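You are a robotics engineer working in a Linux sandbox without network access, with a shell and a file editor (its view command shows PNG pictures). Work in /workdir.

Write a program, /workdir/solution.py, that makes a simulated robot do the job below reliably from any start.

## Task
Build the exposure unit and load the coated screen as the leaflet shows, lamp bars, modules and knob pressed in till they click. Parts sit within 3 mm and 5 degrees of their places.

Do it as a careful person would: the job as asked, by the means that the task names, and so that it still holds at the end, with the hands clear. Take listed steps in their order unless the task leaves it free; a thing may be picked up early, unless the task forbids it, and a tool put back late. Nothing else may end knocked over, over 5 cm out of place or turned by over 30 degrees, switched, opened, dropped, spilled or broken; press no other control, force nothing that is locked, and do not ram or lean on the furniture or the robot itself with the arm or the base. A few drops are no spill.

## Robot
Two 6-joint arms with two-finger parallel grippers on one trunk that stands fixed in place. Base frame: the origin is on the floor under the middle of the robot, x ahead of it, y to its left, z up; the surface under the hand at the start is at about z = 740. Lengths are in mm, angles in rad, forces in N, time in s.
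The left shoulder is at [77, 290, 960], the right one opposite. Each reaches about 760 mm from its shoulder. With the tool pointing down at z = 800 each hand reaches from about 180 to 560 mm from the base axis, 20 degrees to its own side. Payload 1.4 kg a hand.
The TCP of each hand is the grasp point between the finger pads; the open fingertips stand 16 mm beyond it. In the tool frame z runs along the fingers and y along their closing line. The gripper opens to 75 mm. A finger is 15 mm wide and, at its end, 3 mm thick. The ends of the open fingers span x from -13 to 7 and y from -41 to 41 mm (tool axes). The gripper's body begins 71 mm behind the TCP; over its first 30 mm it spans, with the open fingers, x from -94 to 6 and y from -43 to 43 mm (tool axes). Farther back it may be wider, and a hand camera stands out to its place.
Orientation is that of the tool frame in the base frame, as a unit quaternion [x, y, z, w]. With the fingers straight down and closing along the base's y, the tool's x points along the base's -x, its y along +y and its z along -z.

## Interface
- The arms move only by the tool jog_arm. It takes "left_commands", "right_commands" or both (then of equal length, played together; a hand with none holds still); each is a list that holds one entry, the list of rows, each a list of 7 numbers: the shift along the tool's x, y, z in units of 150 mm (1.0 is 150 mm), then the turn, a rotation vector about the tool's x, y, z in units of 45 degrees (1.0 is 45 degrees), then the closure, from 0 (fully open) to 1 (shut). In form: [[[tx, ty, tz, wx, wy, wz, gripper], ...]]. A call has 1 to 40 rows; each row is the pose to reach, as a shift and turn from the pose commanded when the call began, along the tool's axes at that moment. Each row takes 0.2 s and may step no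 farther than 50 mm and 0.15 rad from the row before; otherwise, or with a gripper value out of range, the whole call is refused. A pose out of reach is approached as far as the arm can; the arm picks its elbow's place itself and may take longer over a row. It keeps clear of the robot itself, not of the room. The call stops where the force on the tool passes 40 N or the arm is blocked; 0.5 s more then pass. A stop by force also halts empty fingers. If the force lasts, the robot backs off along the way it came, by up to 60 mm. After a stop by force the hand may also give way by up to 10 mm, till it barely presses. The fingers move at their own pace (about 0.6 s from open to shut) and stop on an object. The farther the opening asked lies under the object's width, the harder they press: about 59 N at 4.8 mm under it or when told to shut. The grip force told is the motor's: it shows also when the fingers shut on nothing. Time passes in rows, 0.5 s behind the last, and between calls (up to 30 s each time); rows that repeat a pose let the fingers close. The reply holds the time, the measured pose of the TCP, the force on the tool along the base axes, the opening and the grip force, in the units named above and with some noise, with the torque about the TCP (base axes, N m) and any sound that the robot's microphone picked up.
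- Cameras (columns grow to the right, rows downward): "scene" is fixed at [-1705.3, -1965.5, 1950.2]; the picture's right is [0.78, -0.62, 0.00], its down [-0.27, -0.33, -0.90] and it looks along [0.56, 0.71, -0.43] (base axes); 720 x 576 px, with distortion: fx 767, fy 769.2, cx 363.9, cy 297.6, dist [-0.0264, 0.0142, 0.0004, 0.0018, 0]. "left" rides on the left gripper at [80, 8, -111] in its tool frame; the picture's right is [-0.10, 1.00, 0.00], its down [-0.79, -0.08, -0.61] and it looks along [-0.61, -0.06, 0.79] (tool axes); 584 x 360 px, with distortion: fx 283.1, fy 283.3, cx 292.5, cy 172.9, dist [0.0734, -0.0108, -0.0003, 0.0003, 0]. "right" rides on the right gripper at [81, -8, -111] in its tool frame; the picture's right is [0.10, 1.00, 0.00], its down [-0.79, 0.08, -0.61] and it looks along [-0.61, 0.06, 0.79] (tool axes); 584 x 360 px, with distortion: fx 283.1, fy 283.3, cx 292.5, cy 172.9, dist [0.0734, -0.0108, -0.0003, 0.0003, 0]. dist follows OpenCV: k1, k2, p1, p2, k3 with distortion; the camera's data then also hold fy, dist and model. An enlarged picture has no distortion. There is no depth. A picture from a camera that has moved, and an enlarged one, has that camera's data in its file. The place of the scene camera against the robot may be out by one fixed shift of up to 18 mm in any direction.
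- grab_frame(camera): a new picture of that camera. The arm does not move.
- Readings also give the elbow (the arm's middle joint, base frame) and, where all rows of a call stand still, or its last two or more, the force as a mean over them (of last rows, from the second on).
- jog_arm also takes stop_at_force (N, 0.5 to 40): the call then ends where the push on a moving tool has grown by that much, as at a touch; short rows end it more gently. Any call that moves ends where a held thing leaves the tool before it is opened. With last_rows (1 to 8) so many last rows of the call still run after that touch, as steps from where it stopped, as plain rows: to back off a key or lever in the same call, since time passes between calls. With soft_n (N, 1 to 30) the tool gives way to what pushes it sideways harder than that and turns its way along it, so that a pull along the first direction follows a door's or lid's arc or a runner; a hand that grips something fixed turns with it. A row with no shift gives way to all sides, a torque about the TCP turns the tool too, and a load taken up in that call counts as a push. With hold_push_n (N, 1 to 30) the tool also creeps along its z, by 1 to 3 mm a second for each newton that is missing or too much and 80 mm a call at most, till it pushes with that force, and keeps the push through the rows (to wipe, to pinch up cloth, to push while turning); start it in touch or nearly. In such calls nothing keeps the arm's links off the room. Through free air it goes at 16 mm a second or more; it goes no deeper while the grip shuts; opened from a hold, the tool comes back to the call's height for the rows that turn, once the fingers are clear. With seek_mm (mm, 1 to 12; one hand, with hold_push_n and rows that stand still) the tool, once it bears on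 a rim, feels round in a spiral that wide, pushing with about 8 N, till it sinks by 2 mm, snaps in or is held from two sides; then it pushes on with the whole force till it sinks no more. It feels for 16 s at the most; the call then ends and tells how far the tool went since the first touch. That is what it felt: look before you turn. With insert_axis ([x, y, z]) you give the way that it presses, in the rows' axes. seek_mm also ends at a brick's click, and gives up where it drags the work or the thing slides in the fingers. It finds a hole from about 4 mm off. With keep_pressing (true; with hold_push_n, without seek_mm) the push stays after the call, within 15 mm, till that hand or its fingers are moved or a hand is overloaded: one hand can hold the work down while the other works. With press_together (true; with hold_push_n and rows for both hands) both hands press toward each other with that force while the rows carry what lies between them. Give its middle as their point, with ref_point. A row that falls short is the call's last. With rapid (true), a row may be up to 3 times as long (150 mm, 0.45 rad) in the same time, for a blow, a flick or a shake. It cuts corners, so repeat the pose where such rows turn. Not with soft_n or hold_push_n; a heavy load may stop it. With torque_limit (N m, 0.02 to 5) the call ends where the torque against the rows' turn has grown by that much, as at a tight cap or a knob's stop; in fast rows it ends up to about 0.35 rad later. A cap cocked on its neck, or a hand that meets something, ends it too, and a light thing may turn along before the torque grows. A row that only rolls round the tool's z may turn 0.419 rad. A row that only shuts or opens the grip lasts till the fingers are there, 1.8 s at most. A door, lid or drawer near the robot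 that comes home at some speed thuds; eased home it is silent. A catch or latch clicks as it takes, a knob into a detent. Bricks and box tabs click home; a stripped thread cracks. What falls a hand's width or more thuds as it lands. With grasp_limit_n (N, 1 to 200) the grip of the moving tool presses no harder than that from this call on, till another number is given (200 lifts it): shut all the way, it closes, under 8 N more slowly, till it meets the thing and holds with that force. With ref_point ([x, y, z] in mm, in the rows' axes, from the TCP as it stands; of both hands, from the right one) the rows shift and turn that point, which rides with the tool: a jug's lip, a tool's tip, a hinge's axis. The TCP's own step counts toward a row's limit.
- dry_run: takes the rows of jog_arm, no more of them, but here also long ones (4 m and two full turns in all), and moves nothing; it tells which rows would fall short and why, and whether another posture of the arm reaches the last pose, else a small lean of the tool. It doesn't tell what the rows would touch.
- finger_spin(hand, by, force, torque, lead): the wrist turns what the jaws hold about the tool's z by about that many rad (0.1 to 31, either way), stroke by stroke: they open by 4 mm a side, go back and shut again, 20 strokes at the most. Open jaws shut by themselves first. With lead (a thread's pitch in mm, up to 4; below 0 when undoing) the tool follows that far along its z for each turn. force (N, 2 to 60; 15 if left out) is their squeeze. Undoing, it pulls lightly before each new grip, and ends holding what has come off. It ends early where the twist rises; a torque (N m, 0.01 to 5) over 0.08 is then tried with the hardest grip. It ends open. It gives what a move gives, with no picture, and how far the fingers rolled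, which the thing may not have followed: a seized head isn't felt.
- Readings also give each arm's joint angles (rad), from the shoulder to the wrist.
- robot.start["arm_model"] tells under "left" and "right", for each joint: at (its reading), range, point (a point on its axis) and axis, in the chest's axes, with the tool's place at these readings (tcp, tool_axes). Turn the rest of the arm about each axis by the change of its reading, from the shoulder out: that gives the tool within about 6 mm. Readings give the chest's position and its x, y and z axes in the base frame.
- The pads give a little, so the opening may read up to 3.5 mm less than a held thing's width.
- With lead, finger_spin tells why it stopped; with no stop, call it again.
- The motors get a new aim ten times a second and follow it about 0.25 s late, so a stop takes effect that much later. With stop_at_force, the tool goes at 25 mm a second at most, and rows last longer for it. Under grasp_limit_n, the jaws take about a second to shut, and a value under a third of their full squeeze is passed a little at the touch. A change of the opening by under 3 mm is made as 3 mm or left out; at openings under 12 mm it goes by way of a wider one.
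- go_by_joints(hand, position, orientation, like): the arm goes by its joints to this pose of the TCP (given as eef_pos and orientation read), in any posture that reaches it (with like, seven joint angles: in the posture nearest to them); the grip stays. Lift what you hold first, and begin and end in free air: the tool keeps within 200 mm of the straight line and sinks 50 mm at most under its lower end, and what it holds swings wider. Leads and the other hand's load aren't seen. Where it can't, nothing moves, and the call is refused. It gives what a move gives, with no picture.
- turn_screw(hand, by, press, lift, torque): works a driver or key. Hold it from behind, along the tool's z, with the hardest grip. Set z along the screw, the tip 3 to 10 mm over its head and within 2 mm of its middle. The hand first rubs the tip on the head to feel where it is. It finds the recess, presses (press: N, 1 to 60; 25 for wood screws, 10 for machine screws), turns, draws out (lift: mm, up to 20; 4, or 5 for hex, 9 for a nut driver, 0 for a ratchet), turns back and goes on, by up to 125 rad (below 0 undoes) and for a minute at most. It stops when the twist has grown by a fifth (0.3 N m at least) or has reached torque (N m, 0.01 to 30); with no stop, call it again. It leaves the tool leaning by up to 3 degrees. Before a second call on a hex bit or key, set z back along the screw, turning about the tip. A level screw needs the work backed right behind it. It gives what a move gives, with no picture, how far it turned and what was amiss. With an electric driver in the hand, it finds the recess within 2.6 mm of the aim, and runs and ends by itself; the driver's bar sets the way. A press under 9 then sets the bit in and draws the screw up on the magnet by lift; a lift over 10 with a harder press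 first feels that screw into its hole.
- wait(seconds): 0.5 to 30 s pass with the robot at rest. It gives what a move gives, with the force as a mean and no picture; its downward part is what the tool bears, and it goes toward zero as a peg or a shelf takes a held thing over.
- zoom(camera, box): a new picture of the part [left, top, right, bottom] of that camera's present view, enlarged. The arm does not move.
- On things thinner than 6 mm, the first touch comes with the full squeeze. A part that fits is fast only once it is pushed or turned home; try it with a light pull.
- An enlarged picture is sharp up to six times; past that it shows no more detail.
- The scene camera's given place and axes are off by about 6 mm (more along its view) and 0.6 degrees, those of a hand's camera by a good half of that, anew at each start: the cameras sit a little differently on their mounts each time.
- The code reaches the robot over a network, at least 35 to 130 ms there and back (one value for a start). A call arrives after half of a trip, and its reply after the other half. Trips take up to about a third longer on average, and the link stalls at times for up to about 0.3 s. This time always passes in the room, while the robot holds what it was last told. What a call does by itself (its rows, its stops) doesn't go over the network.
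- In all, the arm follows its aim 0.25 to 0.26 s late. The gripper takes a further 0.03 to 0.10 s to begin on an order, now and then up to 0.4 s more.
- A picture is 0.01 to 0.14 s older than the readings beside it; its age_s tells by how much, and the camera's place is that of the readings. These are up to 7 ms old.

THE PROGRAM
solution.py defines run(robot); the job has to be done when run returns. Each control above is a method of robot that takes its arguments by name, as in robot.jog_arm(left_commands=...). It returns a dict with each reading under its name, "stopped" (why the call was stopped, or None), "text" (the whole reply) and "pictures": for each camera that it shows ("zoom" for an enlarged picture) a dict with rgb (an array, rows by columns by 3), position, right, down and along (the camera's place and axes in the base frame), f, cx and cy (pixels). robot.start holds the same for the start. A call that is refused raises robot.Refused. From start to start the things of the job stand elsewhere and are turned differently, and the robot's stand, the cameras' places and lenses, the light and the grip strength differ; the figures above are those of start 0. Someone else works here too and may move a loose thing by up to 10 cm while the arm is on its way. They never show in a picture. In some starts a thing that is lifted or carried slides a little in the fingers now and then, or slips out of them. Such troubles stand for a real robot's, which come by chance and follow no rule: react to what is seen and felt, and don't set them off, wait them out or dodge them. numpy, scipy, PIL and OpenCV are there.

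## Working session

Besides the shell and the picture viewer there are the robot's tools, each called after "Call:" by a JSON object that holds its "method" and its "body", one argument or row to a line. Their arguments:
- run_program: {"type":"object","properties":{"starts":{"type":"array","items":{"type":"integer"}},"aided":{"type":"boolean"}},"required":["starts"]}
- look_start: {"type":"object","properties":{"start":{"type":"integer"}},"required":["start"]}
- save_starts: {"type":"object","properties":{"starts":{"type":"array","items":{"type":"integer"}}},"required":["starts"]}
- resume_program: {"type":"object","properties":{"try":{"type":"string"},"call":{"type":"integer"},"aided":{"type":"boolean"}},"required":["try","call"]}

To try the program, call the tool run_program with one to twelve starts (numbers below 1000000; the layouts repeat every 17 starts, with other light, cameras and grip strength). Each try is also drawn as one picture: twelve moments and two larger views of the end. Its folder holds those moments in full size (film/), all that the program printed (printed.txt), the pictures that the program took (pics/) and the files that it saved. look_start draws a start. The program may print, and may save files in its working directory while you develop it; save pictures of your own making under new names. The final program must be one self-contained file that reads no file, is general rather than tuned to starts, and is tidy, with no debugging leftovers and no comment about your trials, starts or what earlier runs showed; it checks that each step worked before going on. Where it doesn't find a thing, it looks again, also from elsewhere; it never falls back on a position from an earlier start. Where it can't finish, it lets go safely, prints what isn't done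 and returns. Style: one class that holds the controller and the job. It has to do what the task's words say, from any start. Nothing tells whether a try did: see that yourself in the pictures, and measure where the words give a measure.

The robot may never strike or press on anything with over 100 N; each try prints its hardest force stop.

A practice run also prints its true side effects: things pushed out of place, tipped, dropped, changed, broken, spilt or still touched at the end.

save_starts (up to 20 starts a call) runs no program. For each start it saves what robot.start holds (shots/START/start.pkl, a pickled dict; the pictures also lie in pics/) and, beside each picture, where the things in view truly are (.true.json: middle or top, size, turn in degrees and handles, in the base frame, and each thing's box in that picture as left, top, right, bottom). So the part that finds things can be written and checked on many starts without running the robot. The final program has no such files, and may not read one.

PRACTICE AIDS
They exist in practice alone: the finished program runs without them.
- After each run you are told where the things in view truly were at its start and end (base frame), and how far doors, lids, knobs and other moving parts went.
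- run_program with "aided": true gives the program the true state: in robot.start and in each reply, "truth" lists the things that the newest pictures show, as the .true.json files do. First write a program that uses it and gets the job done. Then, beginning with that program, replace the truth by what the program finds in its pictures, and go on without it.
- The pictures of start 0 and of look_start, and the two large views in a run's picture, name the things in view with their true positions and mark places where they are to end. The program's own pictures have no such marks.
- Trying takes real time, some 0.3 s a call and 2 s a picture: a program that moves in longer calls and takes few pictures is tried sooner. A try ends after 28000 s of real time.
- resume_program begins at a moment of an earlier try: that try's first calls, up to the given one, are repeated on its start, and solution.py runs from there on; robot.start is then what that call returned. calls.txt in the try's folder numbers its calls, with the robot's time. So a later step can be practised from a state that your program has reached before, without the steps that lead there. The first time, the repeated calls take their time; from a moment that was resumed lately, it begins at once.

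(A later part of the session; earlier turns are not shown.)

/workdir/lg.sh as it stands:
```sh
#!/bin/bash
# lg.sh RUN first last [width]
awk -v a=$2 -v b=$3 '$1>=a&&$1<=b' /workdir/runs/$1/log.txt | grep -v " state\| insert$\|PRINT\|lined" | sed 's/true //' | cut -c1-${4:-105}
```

Call:
{"method": "run_program", "body": {
  "starts": [28,45,39,32,36,42,34,35,37,38,41,43],
  "aided": true
}}

```text
start 28: the program ran to its end; ended at 1489 s after 930 calls; force stops 0; side effects: none; picture: runs/027_start28/film.png
truly, at the start (base frame, mm): exposure unit case middle [567.0, 105.0, 759.0], turned -88.0 degrees; corner post middle [453.0, 320.0, 780.0], turned -74.0 degrees; corner post middle [393.0, 269.0, 771.0], turned -54.0 degrees; corner post middle [334.0, 417.0, 780.0], turned 66.0 degrees; corner post middle [338.0, 372.0, 780.0], turned 92.0 degrees; framed glass pane middle [602.0, 517.0, 755.0], turned 44.0 degrees; coated screen middle [378.0, 533.0, 758.0], turned 97.0 degrees; pressure pad middle [605.0, -144.0, 780.0], turned -87.0 degrees; ring weight middle [575.0, -330.0, 759.0], turned 76.0 degrees; lamp bar middle [520.0, -149.0, 757.0], turned -87.0 degrees; lamp bar middle [340.0, -58.0, 754.0], turned -90.0 degrees; lamp bar middle [432.0, -154.0, 757.0], turned -87.0 degrees; lamp bar middle [388.0, -157.0, 757.0], turned -87.0 degrees; lamp driver middle [328.0, -321.0, 764.0], turned -167.0 degrees; cooling fan middle [497.0, -282.0, 758.0], turned 3.0 degrees; switch module middle [468.0, -330.0, 760.0], turned 58.0 degrees
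truly, at the end (base frame, mm): exposure unit case middle [543.0, 106.0, 759.0], turned -86.0 degrees; corner post middle [475.0, 56.0, 783.0], turned 149.0 degrees; corner post middle [617.0, 65.0, 783.0], turned 84.0 degrees; corner post middle [464.0, 227.0, 783.0], turned -12.0 degrees; corner post middle [606.0, 237.0, 783.0], turned 15.0 degrees; framed glass pane middle [542.0, 146.0, 813.0], turned -86.0 degrees; coated screen middle [541.0, 147.0, 819.0], turned -86.0 degrees; pressure pad middle [541.0, 146.0, 843.0], turned -86.0 degrees; ring weight middle [540.0, 146.0, 845.0], turned 132.0 degrees; lamp bar middle [595.0, 150.0, 760.0], turned 94.0 degrees; lamp bar middle [559.0, 147.0, 760.0], turned -86.0 degrees; lamp bar middle [523.0, 145.0, 760.0], turned -86.0 degrees; lamp bar middle [487.0, 142.0, 760.0], turned -86.0 degrees; lamp driver middle [618.0, 11.0, 781.0], turned -86.0 degrees; cooling fan middle [562.0, 7.0, 775.0], turned 4.0 degrees; switch module middle [487.0, 20.0, 778.0], turned 4.0 degrees
The unit is built and the screen is loaded.

start 45: the program ran to its end; ended at 1703 s after 1063 calls; force stops 0; side effects: none; picture: runs/027_start45/film.png
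truly, at the start (base frame, mm): exposure unit case middle [567.0, 105.0, 759.0], turned -88.0 degrees; corner post middle [453.0, 320.0, 780.0], turned -74.0 degrees; corner post middle [393.0, 269.0, 771.0], turned -54.0 degrees; corner post middle [334.0, 417.0, 780.0], turned 66.0 degrees; corner post middle [338.0, 372.0, 780.0], turned 92.0 degrees; framed glass pane middle [602.0, 517.0, 755.0], turned 44.0 degrees; coated screen middle [378.0, 533.0, 758.0], turned 97.0 degrees; pressure pad middle [605.0, -144.0, 780.0], turned -87.0 degrees; ring weight middle [575.0, -330.0, 759.0], turned 76.0 degrees; lamp bar middle [520.0, -149.0, 757.0], turned -87.0 degrees; lamp bar middle [340.0, -58.0, 754.0], turned -90.0 degrees; lamp bar middle [432.0, -154.0, 757.0], turned -87.0 degrees; lamp bar middle [388.0, -157.0, 757.0], turned -87.0 degrees; lamp driver middle [328.0, -321.0, 764.0], turned -167.0 degrees; cooling fan middle [497.0, -282.0, 758.0], turned 3.0 degrees; switch module middle [468.0, -330.0, 760.0], turned 58.0 degrees
truly, at the end (base frame, mm): exposure unit case middle [544.0, 105.0, 759.0], turned -86.0 degrees; corner post middle [476.0, 55.0, 783.0], turned -13.0 degrees; corner post middle [464.0, 226.0, 783.0], turned -30.0 degrees; corner post middle [618.0, 65.0, 783.0], turned 165.0 degrees; corner post middle [606.0, 236.0, 783.0], turned 83.0 degrees; framed glass pane middle [542.0, 146.0, 813.0], turned -86.0 degrees; coated screen middle [541.0, 146.0, 819.0], turned -86.0 degrees; pressure pad middle [541.0, 145.0, 843.0], turned -86.0 degrees; ring weight middle [541.0, 145.0, 845.0], turned 104.0 degrees; lamp bar middle [523.0, 144.0, 760.0], turned -86.0 degrees; lamp bar middle [595.0, 149.0, 760.0], turned 94.0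 degrees; lamp bar middle [487.0, 141.0, 760.0], turned -86.0 degrees; lamp bar middle [559.0, 146.0, 760.0], turned -86.0 degrees; lamp driver middle [619.0, 10.0, 781.0], turned -86.0 degrees; cooling fan middle [563.0, 6.0, 775.0], turned 4.0 degrees; switch module middle [488.0, 19.0, 778.0], turned -176.0 degrees
The unit is built and the screen is loaded.

start 39: the program ran to its end; ended at 2347 s after 1503 calls; force stops 0; side effects: none; picture: runs/027_start39/film.png
truly, at the start (base frame, mm): exposure unit case middle [530.0, 210.0, 759.0], turned -89.0 degrees; corner post middle [546.0, 413.0, 780.0], turned -19.0 degrees; corner post middle [670.0, 360.0, 771.0], turned 53.0 degrees; corner post middle [385.0, 362.0, 771.0], turned -106.0 degrees; corner post middle [454.0, 469.0, 780.0], turned 171.0 degrees; framed glass pane middle [650.0, 562.0, 755.0], turned -172.0 degrees; coated screen middle [377.0, 588.0, 758.0], turned -109.0 degrees; pressure pad middle [617.0, -39.0, 780.0], turned -92.0 degrees; ring weight middle [644.0, -224.0, 759.0], turned 135.0 degrees; lamp bar middle [297.0, -177.0, 747.0], turned -88.0 degrees; lamp bar middle [513.0, -14.0, 757.0], turned 62.0 degrees; lamp bar middle [444.0, -31.0, 757.0], turned -92.0 degrees; lamp bar middle [340.0, -10.0, 757.0], turned -144.0 degrees; lamp driver middle [674.0, -151.0, 763.0], turned 8.0 degrees; cooling fan middle [407.0, -218.0, 756.0], turned -78.0 degrees; switch module middle [560.0, -160.0, 760.0], turned -21.0 degrees
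truly, at the end (base frame, mm): exposure unit case middle [515.0, 218.0, 759.0], turned -88.0 degrees; corner post middle [439.0, 342.0, 783.0], turned -16.0 degrees; corner post middle [587.0, 175.0, 783.0], turned -7.0 degrees; corner post middle [446.0, 170.0, 783.0], turned -77.0 degrees; corner post middle [581.0, 347.0, 783.0], turned 159.0 degrees; framed glass pane middle [513.0, 258.0, 813.0], turned 92.0 degrees; coated screen middle [512.0, 258.0, 819.0], turned 93.0 degrees; pressure pad middle [513.0, 259.0, 843.0], turned 93.0 degrees; ring weight middle [513.0, 259.0, 845.0], turned 176.0 degrees; lamp bar middle [495.0, 258.0, 760.0], turned -88.0 degrees; lamp bar middle [531.0, 259.0, 760.0], turned -88.0 degrees; lamp bar middle [459.0, 256.0, 760.0], turned 92.0 degrees; lamp driver middle [586.0, 121.0, 781.0], turned 93.0 degrees; cooling fan middle [530.0, 119.0, 775.0], turned 92.0 degrees; switch module middle [456.0, 134.0, 778.0], turned 93.0 degrees; red peg middle [370.0, -456.0, 748.0], turned -8.0 degrees
The unit is built and the screen is loaded.

start 32: the program ran to its end; ended at 1714 s after 1048 calls; force stops 0; side effects: none; picture: runs/027_start32/film.png
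truly, at the start (base frame, mm): exposure unit case middle [488.0, 47.0, 759.0], turned 90.0 degrees; corner post middle [319.0, 213.0, 771.0], turned 151.0 degrees; corner post middle [525.0, 238.0, 780.0], turned -114.0 degrees; corner post middle [491.0, 288.0, 780.0], turned -56.0 degrees; corner post middle [425.0, 294.0, 780.0], turned -31.0 degrees; framed glass pane middle [582.0, 428.0, 755.0], turned 132.0 degrees; coated screen middle [353.0, 408.0, 758.0], turned -94.0 degrees; pressure pad middle [567.0, -191.0, 780.0], turned -87.0 degrees; ring weight middle [637.0, -306.0, 758.0], turned -31.0 degrees; lamp bar middle [482.0, -195.0, 757.0], turned -87.0 degrees; lamp bar middle [420.0, -220.0, 757.0], turned 54.0 degrees; lamp bar middle [301.0, -139.0, 757.0], turned 110.0 degrees; lamp bar middle [350.0, -201.0, 757.0], turned -87.0 degrees; lamp driver middle [508.0, -297.0, 764.0], turned 22.0 degrees; cooling fan middle [388.0, -308.0, 758.0], turned -168.0 degrees; switch module middle [293.0, -321.0, 760.0], turned -96.0 degrees
truly, at the end (base frame, mm): exposure unit case middle [468.0, 50.0, 759.0], turned 90.0 degrees; corner post middle [399.0, -76.0, 783.0], turned -174.0 degrees; corner post middle [538.0, 97.0, 783.0], turned 31.0 degrees; corner post middle [540.0, -75.0, 783.0], turned 79.0 degrees; corner post middle [397.0, 96.0, 783.0], turned -43.0 degrees; framed glass pane middle [469.0, 11.0, 813.0], turned 91.0 degrees; coated screen middle [469.0, 10.0, 819.0], turned 91.0 degrees; pressure pad middle [468.0, 10.0, 843.0], turned 92.0 degrees; ring weight middle [469.0, 10.0, 845.0], turned -77.0 degrees; lamp bar middle [415.0, 10.0, 760.0], turned -89.0 degrees; lamp bar middle [522.0, 11.0, 760.0], turned 91.0 degrees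; lamp bar middle [486.0, 10.0, 760.0], turned -89.0 degrees; lamp bar middle [451.0, 10.0, 760.0], turned -89.0 degrees; lamp driver middle [399.0, 150.0, 781.0], turned 90.0 degrees; cooling fan middle [455.0, 150.0, 775.0], turned -90.0 degrees; switch module middle [529.0, 133.0, 778.0], turned -90.0 degrees
The unit is built and the screen is loaded.

start 36: the program ran to its end; ended at 1762 s after 1029 calls; force stops 0; side effects: none; picture: runs/027_start36/film.png
truly, at the start (base frame, mm): exposure unit case middle [490.0, 104.0, 759.0], turned -89.0 degrees; corner post middle [311.0, 461.0, 771.0], turned 98.0 degrees; corner post middle [453.0, 388.0, 780.0], turned -59.0 degrees; corner post middle [343.0, 234.0, 748.0], turned 0.0 degrees; corner post middle [499.0, 310.0, 780.0], turned -92.0 degrees; framed glass pane middle [626.0, 487.0, 755.0], turned 155.0 degrees; coated screen middle [419.0, 506.0, 758.0], turned 90.0 degrees; pressure pad middle [610.0, -150.0, 780.0], turned -84.0 degrees; ring weight middle [687.0, -323.0, 758.0], turned -16.0 degrees; lamp bar middle [526.0, -159.0, 757.0], turned -84.0 degrees; lamp bar middle [482.0, -163.0, 757.0], turned -84.0 degrees; lamp bar middle [335.0, -79.0, 754.0], turned -60.0 degrees; lamp bar middle [356.0, -218.0, 757.0], turned -8.0 degrees; lamp driver middle [554.0, -324.0, 764.0], turned -25.0 degrees; cooling fan middle [474.0, -294.0, 758.0], turned -84.0 degrees; switch module middle [376.0, -327.0, 760.0], turned -176.0 degrees
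truly, at the end (base frame, mm): exposure unit case middle [465.0, 103.0, 759.0], turned -89.0 degrees; corner post middle [394.0, 56.0, 783.0], turned -170.0 degrees; corner post middle [534.0, 230.0, 783.0], turned 102.0 degrees; corner post middle [537.0, 58.0, 783.0], turned -103.0 degrees; corner post middle [392.0, 228.0, 783.0], turned 99.0 degrees; framed glass pane middle [465.0, 143.0, 813.0], turned 90.0 degrees; coated screen middle [465.0, 144.0, 819.0], turned -89.0 degrees; pressure pad middle [464.0, 143.0, 843.0], turned -90.0 degrees; ring weight middle [464.0, 143.0, 845.0], turned -160.0 degrees; lamp bar middle [519.0, 143.0, 760.0], turned 91.0 degrees; lamp bar middle [447.0, 142.0, 760.0], turned -89.0 degrees; lamp bar middle [483.0, 143.0, 760.0], turned -89.0 degrees; lamp bar middle [411.0, 142.0, 760.0], turned 91.0 degrees; lamp driver middle [534.0, 4.0, 781.0], turned 91.0 degrees; cooling fan middle [478.0, 3.0, 775.0], turned 1.0 degrees; switch module middle [404.0, 20.0, 778.0], turned -89.0 degrees
The unit is built and the screen is loaded.

start 42: the program ran to its end; ended at 1678 s after 1045 calls; force stops 0; side effects: none; picture: runs/027_start42/film.png
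truly, at the start (base frame, mm): exposure unit case middle [500.0, 50.0, 759.0], turned -90.0 degrees; corner post middle [349.0, 205.0, 771.0], turned 64.0 degrees; corner post middle [386.0, 268.0, 780.0], turned -143.0 degrees; corner post middle [461.0, 211.0, 771.0], turned 88.0 degrees; corner post middle [563.0, 290.0, 780.0], turned 106.0 degrees; framed glass pane middle [606.0, 419.0, 755.0], turned -15.0 degrees; coated screen middle [397.0, 435.0, 758.0], turned 72.0 degrees; pressure pad middle [621.0, -219.0, 780.0], turned -93.0 degrees; ring weight middle [387.0, -366.0, 760.0], turned -171.0 degrees; lamp bar middle [537.0, -215.0, 757.0], turned -93.0 degrees; lamp bar middle [493.0, -213.0, 757.0], turned -93.0 degrees; lamp bar middle [449.0, -211.0, 757.0], turned -93.0 degrees; lamp bar middle [341.0, -194.0, 757.0], turned -89.0 degrees; lamp driver middle [401.0, -240.0, 764.0], turned -103.0 degrees; cooling fan middle [662.0, -371.0, 758.0], turned -147.0 degrees; switch module middle [517.0, -350.0, 760.0], turned -155.0 degrees
truly, at the end (base frame, mm): exposure unit case middle [469.0, 57.0, 759.0], turned -90.0 degrees; corner post middle [399.0, 184.0, 783.0], turned -157.0 degrees; corner post middle [398.0, 12.0, 783.0], turned 130.0 degrees; corner post middle [541.0, 183.0, 783.0], turned -85.0 degrees; corner post middle [539.0, 11.0, 783.0], turned -70.0 degrees; framed glass pane middle [470.0, 96.0, 813.0], turned -90.0 degrees; coated screen middle [469.0, 98.0, 819.0], turned -91.0 degrees; pressure pad middle [470.0, 97.0, 843.0], turned 90.0 degrees; ring weight middle [470.0, 97.0, 845.0], turned -112.0 degrees; lamp bar middle [415.0, 98.0, 760.0], turned -91.0 degrees; lamp bar middle [487.0, 97.0, 760.0], turned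 -90.0 degrees; lamp bar middle [451.0, 98.0, 760.0], turned -90.0 degrees; lamp bar middle [523.0, 97.0, 760.0], turned -90.0 degrees; lamp driver middle [536.0, -43.0, 781.0], turned -90.0 degrees; cooling fan middle [480.0, -43.0, 775.0], turned -90.0 degrees; switch module middle [406.0, -24.0, 778.0], turned -90.0 degrees
The unit is built and the screen is loaded.

start 34: the program ran to its end; ended at 1681 s after 980 calls; force stops 0; side effects: none; picture: runs/027_start34/film.png
truly, at the start (base frame, mm): exposure unit case middle [464.0, 43.0, 759.0], turned -92.0 degrees; corner post middle [509.0, 194.0, 767.0], turned 175.0 degrees; corner post middle [381.0, 253.0, 780.0], turned -90.0 degrees; corner post middle [298.0, 181.0, 748.0], turned -171.0 degrees; corner post middle [290.0, 234.0, 780.0], turned -90.0 degrees; framed glass pane middle [592.0, 409.0, 755.0], turned -39.0 degrees; coated screen middle [349.0, 394.0, 758.0], turned -135.0 degrees; pressure pad middle [570.0, -190.0, 780.0], turned -90.0 degrees; ring weight middle [418.0, -314.0, 760.0], turned -16.0 degrees; lamp bar middle [485.0, -190.0, 757.0], turned -90.0 degrees; lamp bar middle [441.0, -190.0, 757.0], turned -90.0 degrees; lamp bar middle [397.0, -190.0, 757.0], turned -90.0 degrees; lamp bar middle [302.0, -247.0, 757.0], turned 179.0 degrees; lamp driver middle [637.0, -384.0, 758.0], turned -149.0 degrees; cooling fan middle [266.0, -359.0, 756.0], turned -161.0 degrees; switch module middle [520.0, -347.0, 760.0], turned -56.0 degrees
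truly, at the end (base frame, mm): exposure unit case middle [438.0, 51.0, 759.0], turned -91.0 degrees; corner post middle [371.0, 179.0, 783.0], turned 158.0 degrees; corner post middle [366.0, 7.0, 783.0], turned 126.0 degrees; corner post middle [508.0, 3.0, 783.0], turned -128.0 degrees; corner post middle [512.0, 175.0, 783.0], turned 110.0 degrees; framed glass pane middle [440.0, 91.0, 813.0], turned -91.0 degrees; coated screen middle [441.0, 91.0, 819.0], turned 89.0 degrees; pressure pad middle [439.0, 92.0, 843.0], turned 88.0 degrees; ring weight middle [439.0, 92.0, 845.0], turned -180.0 degrees; lamp bar middle [493.0, 89.0, 760.0], turned -91.0 degrees; lamp bar middle [421.0, 91.0, 760.0], turned -91.0 degrees; lamp bar middle [457.0, 90.0, 760.0], turned -91.0 degrees; lamp bar middle [385.0, 92.0, 760.0], turned -91.0 degrees; lamp driver middle [504.0, -51.0, 781.0], turned 89.0 degrees; cooling fan middle [448.0, -49.0, 775.0], turned -1.0 degrees; switch module middle [374.0, -30.0, 778.0], turned -91.0 degrees
The unit is built and the screen is loaded.

start 35: the program ran to its end; ended at 1760 s after 1062 calls; force stops 0; side effects: none; picture: runs/027_start35/film.png
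truly, at the start (base frame, mm): exposure unit case middle [533.0, 40.0, 759.0], turned -92.0 degrees; corner post middle [368.0, 211.0, 771.0], turned -28.0 degrees; corner post middle [290.0, 237.0, 780.0], turned -17.0 degrees; corner post middle [415.0, 195.0, 748.0], turned 6.0 degrees; framed glass pane middle [552.0, 382.0, 755.0], turned 7.0 degrees; coated screen middle [363.0, 396.0, 758.0], turned -84.0 degrees; pressure pad middle [570.0, -190.0, 780.0], turned -90.0 degrees; ring weight middle [624.0, -380.0, 757.0], turned -143.0 degrees; lamp bar middle [485.0, -190.0, 757.0], turned -90.0 degrees; lamp bar middle [319.0, -135.0, 757.0], turned -32.0 degrees; lamp bar middle [369.0, -311.0, 757.0], turned 180.0 degrees; lamp bar middle [422.0, -398.0, 747.0], turned -10.0 degrees; lamp driver middle [498.0, -306.0, 764.0], turned 47.0 degrees; cooling fan middle [343.0, -261.0, 758.0], turned -174.0 degrees; switch module middle [445.0, -191.0, 760.0], turned -173.0 degrees; timer knob middle [538.0, -413.0, 749.0], turned -143.0 degrees
truly, at the end (base frame, mm): exposure unit case middle [510.0, 41.0, 759.0], turned -91.0 degrees; corner post middle [437.0, -3.0, 783.0], turned -98.0 degrees; corner post middle [583.0, 166.0, 783.0], turned -114.0 degrees; corner post middle [441.0, 169.0, 783.0], turned 48.0 degrees; corner post middle [579.0, -6.0, 783.0], turned -123.0 degrees; framed glass pane middle [511.0, 81.0, 813.0], turned -91.0 degrees; coated screen middle [511.0, 80.0, 819.0], turned -91.0 degrees; pressure pad middle [509.0, 80.0, 843.0], turned 89.0 degrees; ring weight middle [510.0, 81.0, 845.0], turned -113.0 degrees; lamp bar middle [528.0, 81.0, 760.0], turned -91.0 degrees; lamp bar middle [492.0, 82.0, 760.0], turned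 89.0 degrees; lamp bar middle [456.0, 82.0, 760.0], turned -91.0 degrees; lamp driver middle [576.0, -60.0, 781.0], turned 89.0 degrees; cooling fan middle [520.0, -59.0, 775.0], turned 89.0 degrees; switch module middle [446.0, -39.0, 778.0], turned -91.0 degrees; timer knob middle [445.0, -79.0, 776.0], turned -94.0 degrees
The unit is built and the screen is loaded.

start 37: the program ran to its end; ended at 1568 s after 952 calls; force stops 0; side effects: none; picture: runs/027_start37/film.png
truly, at the start (base frame, mm): exposure unit case middle [482.0, 48.0, 759.0], turned -94.0 degrees; corner post middle [387.0, 280.0, 780.0], turned 60.0 degrees; corner post middle [436.0, 266.0, 780.0], turned -89.0 degrees; corner post middle [314.0, 384.0, 771.0], turned -28.0 degrees; corner post middle [316.0, 233.0, 771.0], turned 72.0 degrees; framed glass pane middle [587.0, 412.0, 755.0], turned -79.0 degrees; coated screen middle [408.0, 393.0, 758.0], turned -89.0 degrees; pressure pad middle [623.0, -194.0, 780.0], turned -89.0 degrees; ring weight middle [658.0, -320.0, 760.0], turned -12.0 degrees; lamp bar middle [538.0, -196.0, 757.0], turned -89.0 degrees; lamp bar middle [338.0, -146.0, 757.0], turned 103.0 degrees; lamp bar middle [450.0, -198.0, 757.0], turned -89.0 degrees; lamp bar middle [406.0, -198.0, 757.0], turned -89.0 degrees; lamp driver middle [337.0, -379.0, 764.0], turned -176.0 degrees; cooling fan middle [481.0, -293.0, 758.0], turned -179.0 degrees; switch module middle [554.0, -330.0, 760.0], turned -94.0 degrees
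truly, at the end (base frame, mm): exposure unit case middle [453.0, 53.0, 759.0], turned -93.0 degrees; corner post middle [388.0, 182.0, 783.0], turned -87.0 degrees; corner post middle [530.0, 175.0, 783.0], turned 53.0 degrees; corner post middle [522.0, 3.0, 783.0], turned 142.0 degrees; corner post middle [380.0, 11.0, 783.0], turned 12.0 degrees; framed glass pane middle [456.0, 93.0, 813.0], turned -93.0 degrees; coated screen middle [456.0, 92.0, 819.0], turned -92.0 degrees; pressure pad middle [456.0, 92.0, 843.0], turned -92.0 degrees; ring weight middle [456.0, 93.0, 845.0], turned 158.0 degrees; lamp bar middle [437.0, 94.0, 760.0], turned -93.0 degrees; lamp bar middle [509.0, 90.0, 760.0], turned 87.0 degrees; lamp bar middle [401.0, 96.0, 760.0], turned -93.0 degrees; lamp bar middle [473.0, 92.0, 760.0], turned -93.0 degrees; lamp driver middle [516.0, -50.0, 781.0], turned -92.0 degrees; cooling fan middle [460.0, -47.0, 775.0], turned 177.0 degrees; switch module middle [387.0, -26.0, 778.0], turned 88.0 degrees
The unit is built and the screen is loaded.

start 38: the program ran to its end; ended at 1358 s after 848 calls; force stops 0; side effects: none; picture: runs/027_start38/film.png
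truly, at the start (base frame, mm): exposure unit case middle [450.0, 50.0, 759.0], turned -90.0 degrees; corner post middle [486.0, 290.0, 780.0], turned -39.0 degrees; corner post middle [302.0, 214.0, 771.0], turned 21.0 degrees; corner post middle [558.0, 318.0, 780.0], turned 60.0 degrees; corner post middle [393.0, 247.0, 780.0], turned -155.0 degrees; framed glass pane middle [570.0, 450.0, 755.0], turned 83.0 degrees; coated screen middle [333.0, 453.0, 758.0], turned 101.0 degrees; pressure pad middle [577.0, -174.0, 780.0], turned 83.0 degrees; ring weight middle [533.0, -330.0, 760.0], turned 11.0 degrees; lamp bar middle [479.0, -192.0, 757.0], turned -90.0 degrees; lamp bar middle [435.0, -192.0, 757.0], turned -90.0 degrees; lamp bar middle [391.0, -193.0, 757.0], turned -90.0 degrees; lamp bar middle [310.0, -154.0, 757.0], turned -180.0 degrees; lamp driver middle [311.0, -382.0, 762.0], turned -49.0 degrees; cooling fan middle [430.0, -385.0, 755.0], turned 68.0 degrees; switch module middle [368.0, -286.0, 760.0], turned 35.0 degrees
truly, at the end (base frame, mm): exposure unit case middle [423.0, 55.0, 759.0], turned -89.0 degrees; corner post middle [494.0, 10.0, 783.0], turned 115.0 degrees; corner post middle [491.0, 182.0, 783.0], turned -114.0 degrees; corner post middle [353.0, 7.0, 783.0], turned -95.0 degrees; corner post middle [349.0, 179.0, 783.0], turned 69.0 degrees; framed glass pane middle [423.0, 96.0, 813.0], turned 91.0 degrees; coated screen middle [422.0, 95.0, 819.0], turned -89.0 degrees; pressure pad middle [422.0, 94.0, 843.0], turned 91.0 degrees; ring weight middle [422.0, 95.0, 845.0], turned 47.0 degrees; lamp bar middle [368.0, 94.0, 760.0], turned -89.0 degrees; lamp bar middle [476.0, 96.0, 760.0], turned 91.0 degrees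; lamp bar middle [440.0, 95.0, 760.0], turned -89.0 degrees; lamp bar middle [404.0, 94.0, 760.0], turned -89.0 degrees; lamp driver middle [493.0, -44.0, 781.0], turned 92.0 degrees; cooling fan middle [437.0, -45.0, 775.0], turned -178.0 degrees; switch module middle [362.0, -28.0, 778.0], turned 2.0 degrees
The unit is built and the screen is loaded.

start 41: the program ran to its end; ended at 1852 s after 1070 calls; force stops 0; side effects: none; picture: runs/027_start41/film.png
truly, at the start (base frame, mm): exposure unit case middle [512.0, 195.0, 759.0], turned -89.0 degrees; corner post middle [441.0, 435.0, 780.0], turned -135.0 degrees; corner post middle [413.0, 383.0, 771.0], turned -3.0 degrees; corner post middle [315.0, 558.0, 771.0], turned 59.0 degrees; corner post middle [350.0, 387.0, 771.0], turned 136.0 degrees; framed glass pane middle [615.0, 583.0, 755.0], turned 81.0 degrees; coated screen middle [412.0, 574.0, 758.0], turned -91.0 degrees; pressure pad middle [615.0, -58.0, 780.0], turned -74.0 degrees; ring weight middle [691.0, -196.0, 757.0], turned 65.0 degrees; lamp bar middle [535.0, -40.0, 757.0], turned -90.0 degrees; lamp bar middle [491.0, -40.0, 757.0], turned -90.0 degrees; lamp bar middle [447.0, -40.0, 757.0], turned -90.0 degrees; lamp bar middle [354.0, 25.0, 757.0], turned 118.0 degrees; lamp driver middle [543.0, -191.0, 764.0], turned 28.0 degrees; cooling fan middle [368.0, -81.0, 758.0], turned 44.0 degrees; switch module middle [328.0, -182.0, 760.0], turned 133.0 degrees
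truly, at the end (base frame, mm): exposure unit case middle [489.0, 194.0, 759.0], turned -89.0 degrees; corner post middle [557.0, 322.0, 783.0], turned 23.0 degrees; corner post middle [560.0, 150.0, 783.0], turned 147.0 degrees; corner post middle [415.0, 319.0, 783.0], turned 31.0 degrees; corner post middle [418.0, 147.0, 783.0], turned 134.0 degrees; framed glass pane middle [489.0, 235.0, 813.0], turned 91.0 degrees; coated screen middle [488.0, 234.0, 819.0], turned -89.0 degrees; pressure pad middle [488.0, 233.0, 843.0], turned 91.0 degrees; ring weight middle [488.0, 234.0, 845.0], turned -66.0 degrees; lamp bar middle [506.0, 235.0, 760.0], turned -89.0 degrees; lamp bar middle [434.0, 233.0, 760.0], turned 91.0 degrees; lamp bar middle [470.0, 234.0, 760.0], turned -89.0 degrees; lamp bar middle [542.0, 235.0, 760.0], turned -89.0 degrees; lamp driver middle [558.0, 96.0, 781.0], turned 91.0 degrees; cooling fan middle [502.0, 95.0, 775.0], turned -89.0 degrees; switch module middle [428.0, 111.0, 778.0], turned 91.0 degrees
The unit is built and the screen is loaded.

start 43: the program ran to its end; ended at 2141 s after 1340 calls; force stops 0; side effects: none; picture: runs/027_start43/film.png
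truly, at the start (base frame, mm): exposure unit case middle [509.0, 236.0, 759.0], turned 0.0 degrees; corner post middle [594.0, 378.0, 780.0], turned -70.0 degrees; corner post middle [334.0, 266.0, 771.0], turned -17.0 degrees; corner post middle [409.0, 344.0, 767.0], turned -125.0 degrees; framed glass pane middle [617.0, 578.0, 755.0], turned -41.0 degrees; coated screen middle [378.0, 532.0, 758.0], turned -116.0 degrees; pressure pad middle [617.0, -51.0, 780.0], turned -89.0 degrees; ring weight middle [622.0, -223.0, 760.0], turned 101.0 degrees; lamp bar middle [532.0, -54.0, 757.0], turned -89.0 degrees; lamp bar middle [490.0, -65.0, 757.0], turned 85.0 degrees; lamp bar middle [444.0, -56.0, 757.0], turned -89.0 degrees; lamp bar middle [400.0, -57.0, 757.0], turned -89.0 degrees; lamp driver middle [460.0, -166.0, 764.0], turned 147.0 degrees; cooling fan middle [330.0, -22.0, 758.0], turned 13.0 degrees; switch module middle [443.0, -231.0, 760.0], turned 138.0 degrees; timer knob middle [363.0, -186.0, 758.0], turned -110.0 degrees
truly, at the end (base frame, mm): exposure unit case middle [489.0, 235.0, 759.0], turned 2.0 degrees; corner post middle [533.0, 308.0, 783.0], turned 25.0 degrees; corner post middle [537.0, 165.0, 783.0], turned -100.0 degrees; corner post middle [365.0, 161.0, 783.0], turned -114.0 degrees; corner post middle [361.0, 302.0, 783.0], turned -10.0 degrees; framed glass pane middle [450.0, 234.0, 813.0], turned -178.0 degrees; coated screen middle [450.0, 235.0, 819.0], turned -178.0 degrees; pressure pad middle [450.0, 234.0, 843.0], turned -177.0 degrees; ring weight middle [449.0, 235.0, 845.0], turned -67.0 degrees; lamp bar middle [447.0, 288.0, 760.0], turned -178.0 degrees; lamp bar middle [450.0, 216.0, 760.0], turned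 2.0 degrees; lamp bar middle [449.0, 252.0, 760.0], turned 2.0 degrees; lamp bar middle [451.0, 180.0, 760.0], turned 2.0 degrees; lamp driver middle [587.0, 306.0, 781.0], turned -178.0 degrees; cooling fan middle [589.0, 250.0, 775.0], turned -178.0 degrees; switch module middle [573.0, 176.0, 778.0], turned 92.0 degrees
The unit is built and the screen is loaded.
```

```bash
cd /workdir; grep -H "SETBACK\|>>" runs/027_*/log.txt | grep -v "heard: snap'" | sed 's/runs.027_start//;s/.log.txt//' | cut -c1-170; for d in runs/027_*; do echo $d snaps $(grep -c "heard: snap" $d/log.txt) stacks $(grep -c " stack " $d/log.txt) $(grep " stack " $d/log.txt | tail -1 | grep -o "true \[[^]]*\]" | tr -d 'true') $(tail -1 $d/log.txt); done
```

```text
32:729 >> ['stopped in row 3 (left hand): the held thing left the tool; the commanded pose is now the measured one']
32:729 SETBACK in insert the left arm was stopped (stopped in row 3 (left hand): the held thing left the tool; the commanded pose is now the measured one)
32:762 >> ['stopped in row 3 (left hand): the held thing left the tool; the commanded pose is now the measured one']
32:762 SETBACK in insert the left arm was stopped (stopped in row 3 (left hand): the held thing left the tool; the commanded pose is now the measured one)
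34:898 >> ['stopped in row 4 (right hand): the held thing left the tool; the commanded pose is now the measured one']
34:898 SETBACK in fit_one the right arm was stopped (stopped in row 4 (right hand): the held thing left the tool; the commanded pose is now the measured one)
34:922 >> ['heard: thud', 'stopped in row 6 (right hand): the held thing left the tool; the commanded pose is now the measured one']
34:922 SETBACK in travel the right arm was stopped (stopped in row 6 (right hand): the held thing left the tool; the commanded pose is now the measured one)
35:777 >> ['stopped in row 3 (left hand): the held thing left the tool; the commanded pose is now the measured one']
35:777 SETBACK in fit_one the left arm was stopped (stopped in row 3 (left hand): the held thing left the tool; the commanded pose is now the measured one)
35:867 >> ['stopped in row 6 (left hand): the held thing left the tool; the commanded pose is now the measured one']
35:867 SETBACK in travel the left arm was stopped (stopped in row 6 (left hand): the held thing left the tool; the commanded pose is now the measured one)
36:467 SETBACK in grip the driver is no longer where it was
36:767 >> ['stopped in row 7 (left hand): the arm was blocked; the commanded pose is now the measured one']
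37:165 SETBACK in grip the bar is no longer where it was
37:681 SETBACK in check_seated the screen does not sit in its place
37:735 SETBACK in check_seated the screen does not sit in its place
37:751 SETBACK in grip the fingers did not get the screen
37:825 >> ['stopped in row 3 (right hand): the held thing left the tool; the commanded pose is now the measured one']
37:825 SETBACK in fit_one the right arm was stopped (stopped in row 3 (right hand): the held thing left the tool; the commanded pose is now the measured one)
38:298 SETBACK in grip the bar is no longer where it was
39:622 >> ['heard: pop']
39:777 >> ['stopped in row 4 (right hand): the arm was blocked (hand on something outside); the commanded pose is now the measured one']
39:777 SETBACK in bear the right arm was stopped (stopped in row 4 (right hand): the arm was blocked (hand on something outside); the commanded pose is now the measured o
41:501 SETBACK in grip the driver is no longer where it was
42:251 SETBACK in grip the bar is no longer where it was
42:373 SETBACK in grip the fingers did not get the fan
42:454 >> ['stopped in row 4 (right hand): the held thing left the tool; the commanded pose is now the measured one']
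42:454 SETBACK in travel the right arm was stopped (stopped in row 4 (right hand): the held thing left the tool; the commanded pose is now the measured one)
43:284 SETBACK in grip the bar is no longer where it was
43:569 >> ['heard: pop']
43:719 SETBACK in insert the fan does not go in
43:1133 >> ['stopped in row 2 (left hand): the arm was blocked; the commanded pose is now the measured one']
45:218 SETBACK in find_case the case is not in view
runs/027_start28 snaps 8 stacks 3 [-1 0.9] [-0 0.8] [-0.1 -0.2] 930 end; cpu 214
runs/027_start32 snaps 8 stacks 4 [0 -1.] [0 -0.] [0 -1.] 1048 end; cpu 325
runs/027_start34 snaps 8 stacks 3 [-0 2.3] [-1 0.3] [-1 0.3] 980 end; cpu 265
runs/027_start35 snaps 8 stacks 4 [1 0.3] [1 -1.7] [0 -0.7] 1062 end; cpu 254
runs/027_start36 snaps 8 stacks 4 [-1 0.7] [-0 -0.3] [-0 -0.3] 1029 end; cpu 245
runs/027_start37 snaps 8 stacks 3 [0.9 1] [0.9 1] [-0.1 0.9] 952 end; cpu 226
runs/027_start38 snaps 8 stacks 3 [-0 -0.3] [1 -0.3] [-0 -0.3] 848 end; cpu 211
runs/027_start39 snaps 9 stacks 3 [-0.1 -1.6] [-1 -0.6] [-1 -0.6] 1503 end; cpu 290
runs/027_start41 snaps 8 stacks 3 [-0 -0.3] [1 -0.3] [-0 -0.3] 1070 end; cpu 251
runs/027_start42 snaps 8 stacks 3 [-1 0.] [0 1.] [0 1.] 1045 end; cpu 242
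runs/027_start43 snaps 9 stacks 3 [1 1.4] [1 0.4] [0 1.4] 1340 end; cpu 279
runs/027_start45 snaps 8 stacks 3 [-1.1 -0.1] [-0.1 -0.2] [-0.1 -0.2] 1063 end; cpu 227
```

```bash
cd /workdir
python3 sm.py '027_*' | sed 's/[0-9]* stack screen.*//' | grep -v "p1 F0 $" | cut -c1-130 | head -70
```

```text
== 027_start28 930 end; cpu 214 plans 23 snaps 8
== 027_start32 1048 end; cpu 325 plans 23 snaps 8
  634 pane 1.1 l@522 380 769 t0 -> l@389 9 827 t0 | s27 p3 F0 729 stopped in row 3 (left hand): the held thing left the tool; the 
  747 pane 2.2 l@392 10 836 t8 ask3 -> l@387 15 827 t7 | s0 p0 F0 762 stopped in row 3 (left hand): the held thing left the tool; 
  870 pad 5.5 r@557 -190 807 t14 -> r@460 8 869 t14 | s21 p2 F0 
== 027_start34 980 end; cpu 265 plans 25 snaps 8
  822 pad 5.7 r@363 -214 806 t29 -> r@437 96 868 t30 | s14 p2 F0 
  888 weight 4.2 r@419 -315 770 t29 -> r@442 89 853 t30 | s0 p0 F0 898 stopped in row 4 (right hand): the held thing left the tool
  912 weight 4.2 r@420 -315 770 t29 -> r@442 89 853 t30 | s0 p0 F0 922 heard: thud', 'stopped in row 6 (right hand): the held thin
== 027_start35 1062 end; cpu 254 plans 29 snaps 8
  767 screen 1.0 l@416 368 777 t0 -> l@452 119 838 t0 | s0 p0 F0 777 stopped in row 3 (left hand): the held thing left the tool; t
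  854 pad 0.8 l@327 29 798 t14 -> l@505 81 869 t14 | s0 p0 F0 867 stopped in row 6 (left hand): the held thing left the tool; the 
== 027_start36 1029 end; cpu 245 plans 26 snaps 8
  464 driver 2.8 r@541 -330 775 t14 -> r@451 5 793 t14 | s0 p0 F0 467 SB the driver is no longer where it was
  757 move_case 382.7 103.9 740 y-88.8 T0.0 -> 450.3 102.3 740 y-88.8 T0.0 | s0 p0 F0 767 stopped in row 7 (left hand): the arm wa
== 027_start37 952 end; cpu 226 plans 24 snaps 8
  159 bar 4.3 r@341 -147 769 t7 -> r@397 -296 768 t7 STAGE | s0 p0 F0 165 SB the bar is no longer where it was
  642 screen 1.0 l@469 358 777 t7 -> l@405 129 838 t7 | s9 p1 F0 681 SB the screen does not sit in its place
  689 screen 1.4 l@405 128 843 t3 -> l@403 129 838 t0 | s9 p1 F0 735 SB the screen does not sit in its place
  743 screen 2.4 l@407 129 847 t2 ask1 -> l@404 101 837 t0 | s0 p0 F0 751 SB the fingers did not get the screen
  814 pad 13.5 r@624 -203 806 t37 -> r@395 -252 804 t37 STAGE | s0 p0 F0 825 stopped in row 3 (right hand): the held thing left th
== 027_start38 848 end; cpu 211 plans 19 snaps 8
  295 bar 3.1 r@430 -199 772 t14 -> r@396 88 774 t14 | s0 p0 F0 298 SB the bar is no longer where it was
== 027_start39 1503 end; cpu 290 plans 30 snaps 9
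  574 fan 6.3 r@402 -216 775 t8 ask3 -> r@405 112 792 t22 | s15 p4 F26** 622 heard: pop']
  665 driver 22.4 r@666 -145 772 t41 ask3 -> r@460 110 789 t59 | s22 p5 F29 777 stopped in row 4 (right hand): the arm was blocked
  891 switch 4.5 r@555 -154 775 t15 -> r@329 130 793 t14 | s48 p8 F33* 
== 027_start41 1070 end; cpu 251 plans 29 snaps 8
  230 bar 3.5 l@445 -43 771 t14 -> l@384 236 774 t14 | s9 p3 F29* 
  495 driver 5.1 r@542 -195 776 t7 -> r@370 -20 776 t7 STAGE | s0 p0 F0 501 SB the driver is no longer where it was
== 027_start42 1045 end; cpu 242 plans 25 snaps 8
  248 bar 3.1 r@495 -217 769 t7 -> r@380 90 772 t7 | s0 p0 F0 251 SB the bar is no longer where it was
  367 fan 8.7 r@664 -373 775 t17 ask17 m18 -> r@413 -50 793 t7 | s0 p0 F0 373 SB the fingers did not get the fan
  444 driver 1.0 r@403 -243 775 t0 -> r@467 -50 794 t0 | s0 p0 F0 454 stopped in row 4 (right hand): the held thing left the tool;
  557 switch 1.4 r@521 -355 776 t7 -> r@339 -33 793 t7 | s23 p4 F29* 
  844 screen 1.0 l@441 384 778 t0 -> l@416 131 838 t0 | s16 p2 F0 
== 027_start43 1340 end; cpu 279 plans 27 snaps 9
  281 bar 1.8 l@396 -53 768 t7 -> l@390 187 772 t7 | s0 p0 F0 284 SB the bar is no longer where it was
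  483 fan 1.1 l@325 -21 776 t7 -> l@530 251 793 t7 | s41 p8 F33* 569 heard: pop']; 719 SB the fan does not go in
  745 fan 1.8 l@325 -21 776 t7 -> l@529 261 793 t7 | s13 p3 F29* 
  1122 move_case 428.1 242.8 740 y1.5 T0.0 -> 475.6 241.1 740 y1.5 T0.0 | s0 p0 F0 1133 stopped in row 2 (left hand): the arm was 
== 027_start45 1063 end; cpu 227 plans 23 snaps 8
  159 bar 4.3 r@338 -60 767 t13 ask2 -> r@485 -161 768 t7 STAGE | s0 p0 F0 218 SB the case is not in view
  265 bar 6.1 r@518 -158 771 t22 -> r@370 141 774 t22 | s29 p5 F33* 
```

```bash
cd /workdir && ./lg.sh 027_start37 650 762 110 | grep -v "correct" | head -60; python3 show.py 027_start37 666-672,676-681 3 0.6
```

```text
650 grasp1 0.99 n133 [-1.4 0 -0.2 0.3 -0.2 -0]
650 picked screen w 12.9 sag [0 0.8 0.7 0.1 0.1 0.4]
657 see 0.99 [-0.9 1.8 24.4 0.5 -0 0.2] [455 94 843] y87 T0
659 see 0.99 [0.8 -1.3 15.5 -0.3 -0.1 -0.2] [456 91 834] y87 T1
661 see 0.99 [0.4 -0.6 13.5 -0.1 -0 -0.1] [456 92 832] y87 T1
663 see 0.99 [-0.6 -0.1 10.4 -0.1 0.3 0.1] [455 92 829] y87 T0
665 see 0.99 [-0 -0.3 8.8 -0.2 -0 -0.1] [455 92 827] y87 T1
667 see 1.00 [0.1 -0.1 7.4 -0.2 -0.1 -0.1] [455 92 826] y87 T1
669 see 0.99 [0.3 0.1 5 -0.2 -0.1 -0.2] [456 92 824] y87 T3
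670 see 0.99 [0.3 0.1 5.1 -0.2 -0.1 -0.2] [456 92 824] y87 T3
673 see 1.00 [0.4 0.2 4 -0.1 -0.2 -0.2] [456 92 824] y87 T3
681 refit case 0.84 n144 [-3.2 -8.1 -0.4 1.5 0.4 -0.8]
681 refit screen 0.85 n635 [0.3 -0.4 4.5 -3.4 0.3 -0.2]
681 SETBACK in check_seated the screen does not sit in its place
683 case [453.6 51 740] y-93.3 T0.0 [453 53 759] y-93 T0
683 find_again
689 inspect screen 0.96 [457.5 89.2 826.6] y-93.2 T3.8 [456 92 823] y87 T3
689 plan screen 1.4 l@[405 128 843] tilt3 ask0 m16 -> l@[403 129 838] tilt0 ask0 m8
692 refit screen 0.98 n205 [1.7 2.4 -2 0.2 0.2 0]
696 grasp1 0.99 n138 [-0.5 0.1 0 -0.2 -0.1 -0.1]
696 picked screen w 12.9 sag [-0.6 0.2 -0.7 -0.1 -0.2 0.2]
702 see 0.99 [-1.7 -0 25.6 -0.1 -0.4 -0.2] [453 93 844] y87 T1
704 see 0.96 [-0.3 -1.3 13.9 0.2 -0.2 -0.2] [455 91 832] y87 T0
706 see 0.97 [-0.2 -0.6 13.6 -0.1 0 -0.1] [455 92 832] y87 T0
708 see 0.96 [-0 0.4 0.4 -0.1 0.3 0] [455 93 819] y87 T0
709 see 0.97 [-0 0.4 0.4 -0.1 0.3 0] [455 93 819] y87 T0
712 see 0.98 [0.9 0.3 0.1 -0.1 0.1 0.2] [456 93 819] y87 T0
717 see 0.98 [1.2 -0.9 3.3 -0.4 -0.1 0.2] [456 91 824] y87 T3
722 see 0.96 [-1.1 0 3 -0.2 -0.1 -0.1] [454 92 823] y87 T3
727 see 0.98 [-0.8 -0.3 3 -0.1 -0.1 -0] [455 92 823] y87 T3
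735 refit case 0.78 n192 [-1.1 -3.1 1.4 -0.4 0.2 -0.5]
735 refit screen 0.94 n709 [-1.2 -0.5 4.6 -3 -0.2 -0.1]
735 SETBACK in check_seated the screen does not sit in its place
737 case [454.5 23.1 740] y-93.3 T0.0 [453 53 759] y-93 T0
737 find_again
743 inspect screen 0.89 [460 90.1 832.8] y86.4 T2.8 [455 92 823] y87 T3
743 plan screen 2.4 l@[407 129 847] tilt2 ask1 m16 -> l@[404 101 837] tilt0 ask0 m8
746 refit screen 0.73 n208 [-1.5 6 -1.2 0.9 -0.2 -0.3]
748 refit screen 0.76 n204 [-1.6 6.3 -1.5 1.4 0.2 0.3]
751 SETBACK in grip the fingers did not get the screen
752 bear 0 [406.07 135.1 847.12] F 0.4
756 case [455.7 54.9 740] y-93.1 T0.0 [453 53 759] y-93 T0
756 find_again
762 inspect screen 0.92 [455.8 90.9 824.8] y86.9 T3.7 [454 92 823] y87 T3
762 plan screen 2.4 l@[509 54 845] tilt3 ask0 m16 -> l@[405 133 838] tilt0 ask0 m8
```

View /workdir/m.png

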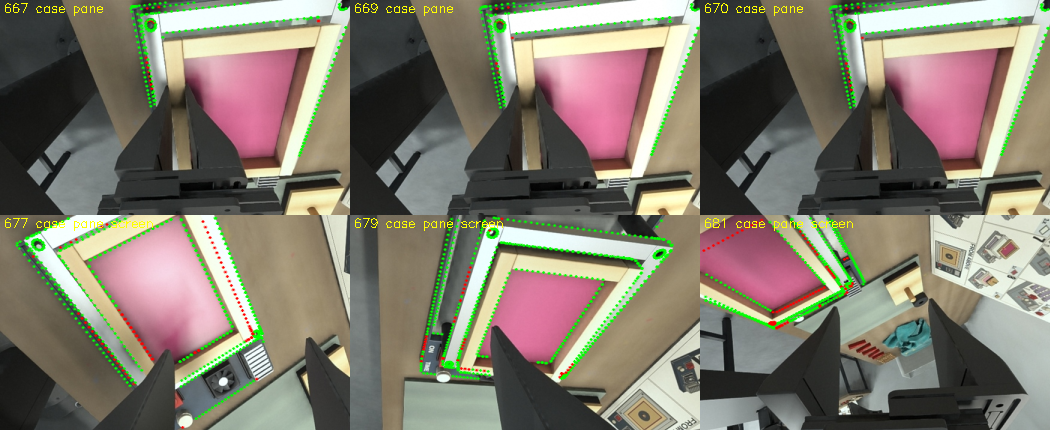

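```bash
cd /workdir && for k in 4 9 14; do cat runs/027_*/log.txt | awk -v k=$k '/ see /{gsub(/[][]/,"");h=$6} / stack /{n=gsub(/true/,"true"); if(n==(k+1)/5)printf "%s ",h}END{print ""}'; done; ./lg.sh 027_start32 640 800 100 | grep -v "correct\|refit case" | awk '!/ see /||++c%1==0' | head -64
```

```text
0.2 0.3 2 1.3 3.9 0.5 3.1 0.8 1.8 0.9 0.6 1.5 0.3 
0.5 2.6 -0.1 1.7 1.1 0.6 1.2 1.8 1.8 0.8 2 1.6 0.6 0.7 
0.8 0.4 0.7 1.1 -0.2 1 0.9 0.4 -0 0.8 0.3 1.4 
641 grasp1 0.80 n95 [-4.3 -0.1 -0 0.2 -0 -0]
641 picked pane w 13.6 sag [0.2 0.9 0.5 0.1 -0.3 -0]
646 grasp1 0.97 n102 [2.7 -0.2 0.7 -0.3 0.1 -0.1]
650 grasp3 0.93 n102 [0 0 0 0.1 0.4 -0.5]
653 see 0.96 [0.2 0.7 20.6 -0 0.4 0.7] [469 13 833] y91 T0
655 see 0.90 [-1 0.6 9.5 0.2 0.4 -0.4] [468 13 822] y90 T0
657 see 0.91 [-0.6 0.7 10.7 0.2 -0.2 0.1] [468 13 823] y90 T0
659 see 0.88 [-0.1 -1.4 12 0 0.1 -0.2] [469 11 825] y90 T0
661 see 0.90 [0.7 -1.5 13.8 -0.3 -0.3 -0.3] [469 11 827] y90 T1
663 see 0.89 [0.5 -0.6 12 -0.1 -0.2 -0.1] [469 12 825] y90 T0
665 see 0.90 [0.8 0.3 8.6 0 -0.4 0.1] [469 13 821] y90 T0
667 see 0.90 [0.8 0.1 8.5 -0 -0.5 0] [469 13 821] y90 T0
669 see 0.89 [1.1 -0 8.8 0 -0.6 0.1] [470 13 822] y90 T0
670 bear 3 [0.9 -0.6 11.2 -0.1 -0.7 0.1] [469 13 822] y90 T0 F -2.0
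677 grasp3 0.92 n106 [0 -0.1 0 0.3 0.4 -0.2]
680 see 0.86 [-0.1 0.2 9.2 0.4 0.4 0.2] [468 13 822] y90 T0
682 see 0.89 [-0.4 0.2 9.1 0.2 0.2 0.1] [468 13 822] y90 T0
684 see 0.89 [0.8 -0.8 14.6 0 -0.5 -0.1] [469 12 819] y90 T3
686 see 0.89 [1.1 -0.6 13.4 -0 -0.7 -0.1] [470 12 818] y90 T3
688 see 0.90 [1.3 -0.2 14.2 -0 -0.2 -0.1] [470 12 819] y90 T3
690 see 0.91 [1.3 0.3 13 0.2 -0.2 0] [470 13 818] y90 T2
692 see 0.90 [0.8 0.3 11.9 -0.2 -0.4 0.2] [469 13 817] y90 T2
694 see 0.89 [1.1 0.2 10.5 -0.3 -0.6 0.4] [470 12 817] y90 T3
696 see 0.89 [1.1 0.1 10.3 -0.4 -0.7 0.3] [470 12 817] y90 T3
698 see 0.90 [0.7 0.6 10.4 -0.5 -0.8 0.4] [469 13 817] y90 T3
699 bear 3 [1.8 1.3 12.9 -0.6 -1 0.5] [469 13 817] y90 T3 F -3.4
702 grasp1 0.75 n138 [0.1 -0.2 10.9 0.1 -0.2 0.2]
706 grasp3 0.44 n106 [0 0 0 0 0 0.]
709 see 0.88 [1.8 -0 15.5 0.1 -0.7 0] [470 13 818] y90 T3
711 see 0.91 [1.7 -1.7 14.3 -0.1 -0.5 -0.2] [470 11 817] y90 T3
713 see 0.90 [1.8 -2.6 12.2 -0.4 -0.5 -0.2] [470 10 816] y90 T2
715 see 0.89 [1.2 -2.2 11.2 -0.2 -0.3 -0.1] [470 10 815] y90 T2
717 see 0.90 [1.1 -2.4 9.8 -0.2 -0.3 -0] [470 10 815] y90 T1
719 see 0.90 [0.6 -2.3 11.6 -0.4 -0.1 0.1] [469 10 816] y90 T2
721 see 0.89 [0.6 -2.1 8.6 -0.3 -0.1 -0] [469 10 814] y90 T1
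724 see 0.90 [0.5 -1.9 7 0 0 0.1] [469 11 813] y90 T0
725 bear 3 [1.3 -2.6 9 -0.2 -0.3 0.1] [469 11 813] y90 T0 F -2.1
728 grasp1 0.72 n131 [0.5 0.2 -3.1 3.8 7.9 0.4]
729 >> ['stopped in row 3 (left hand): the held thing left the tool; the commanded pose is now the m
729 SETBACK in insert the left arm was stopped (stopped in row 3 (left hand): the held thing left th
730 bear 0 [5.4 -1.3 40.3 -0.2 -1.7 0] [472 10 817] y91 T3 F -0.8
741 case [457.8 54 740] y90.4 T0.0 [468 50 759] y90 T0
741 find_again
747 inspect pane 0.95 [462.3 9 818.4] y90.3 T3.1 [472 10 817] y91 T3
747 plan pane 2.2 l@[392 10 836] tilt8 ask3 m16 -> l@[387 15 827] tilt7 ask0 m8
750 refit pane 0.91 n172 [-0.2 0.5 -0.4 0.2 -0 0.3]
754 grasp1 0.95 n126 [-0.7 -0.8 0.1 -1.4 -0.4 -0.3]
754 picked pane w 13.6 sag [-1.1 0.7 -0.6 0 0.2 0.1]
759 grasp1 0.95 n128 [0.3 0 2.7 0.1 -0.1 0.1]
762 >> ['stopped in row 3 (left hand): the held thing left the tool; the commanded pose is now the m
762 SETBACK in insert the left arm was stopped (stopped in row 3 (left hand): the held thing left th
763 bear 0 [446.7 12 887.9] y90.4 T2.1 [444 15 799] y91 T26 F -0.3
768 case [459.3 49.7 740] y90.4 T0.0 [468 50 759] y90 T0
768 find_again
774 inspect pane 0.59 [445.9 14.1 813] y90.3 T6.6 [444 15 799] y91 T26
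786 inspect pane 0.60 [445.1 37.9 795.9] y90.5 T2.0 [444 15 799] y91 T26
792 inspect pane 0.64 [426.2 35 790.9] y90.2 T1.1 [444 15 799] y91 T26
798 inspect pane 0.57 [424.5 11.8 798] y90.6 T4.9 [444 15 799] y91 T26
```

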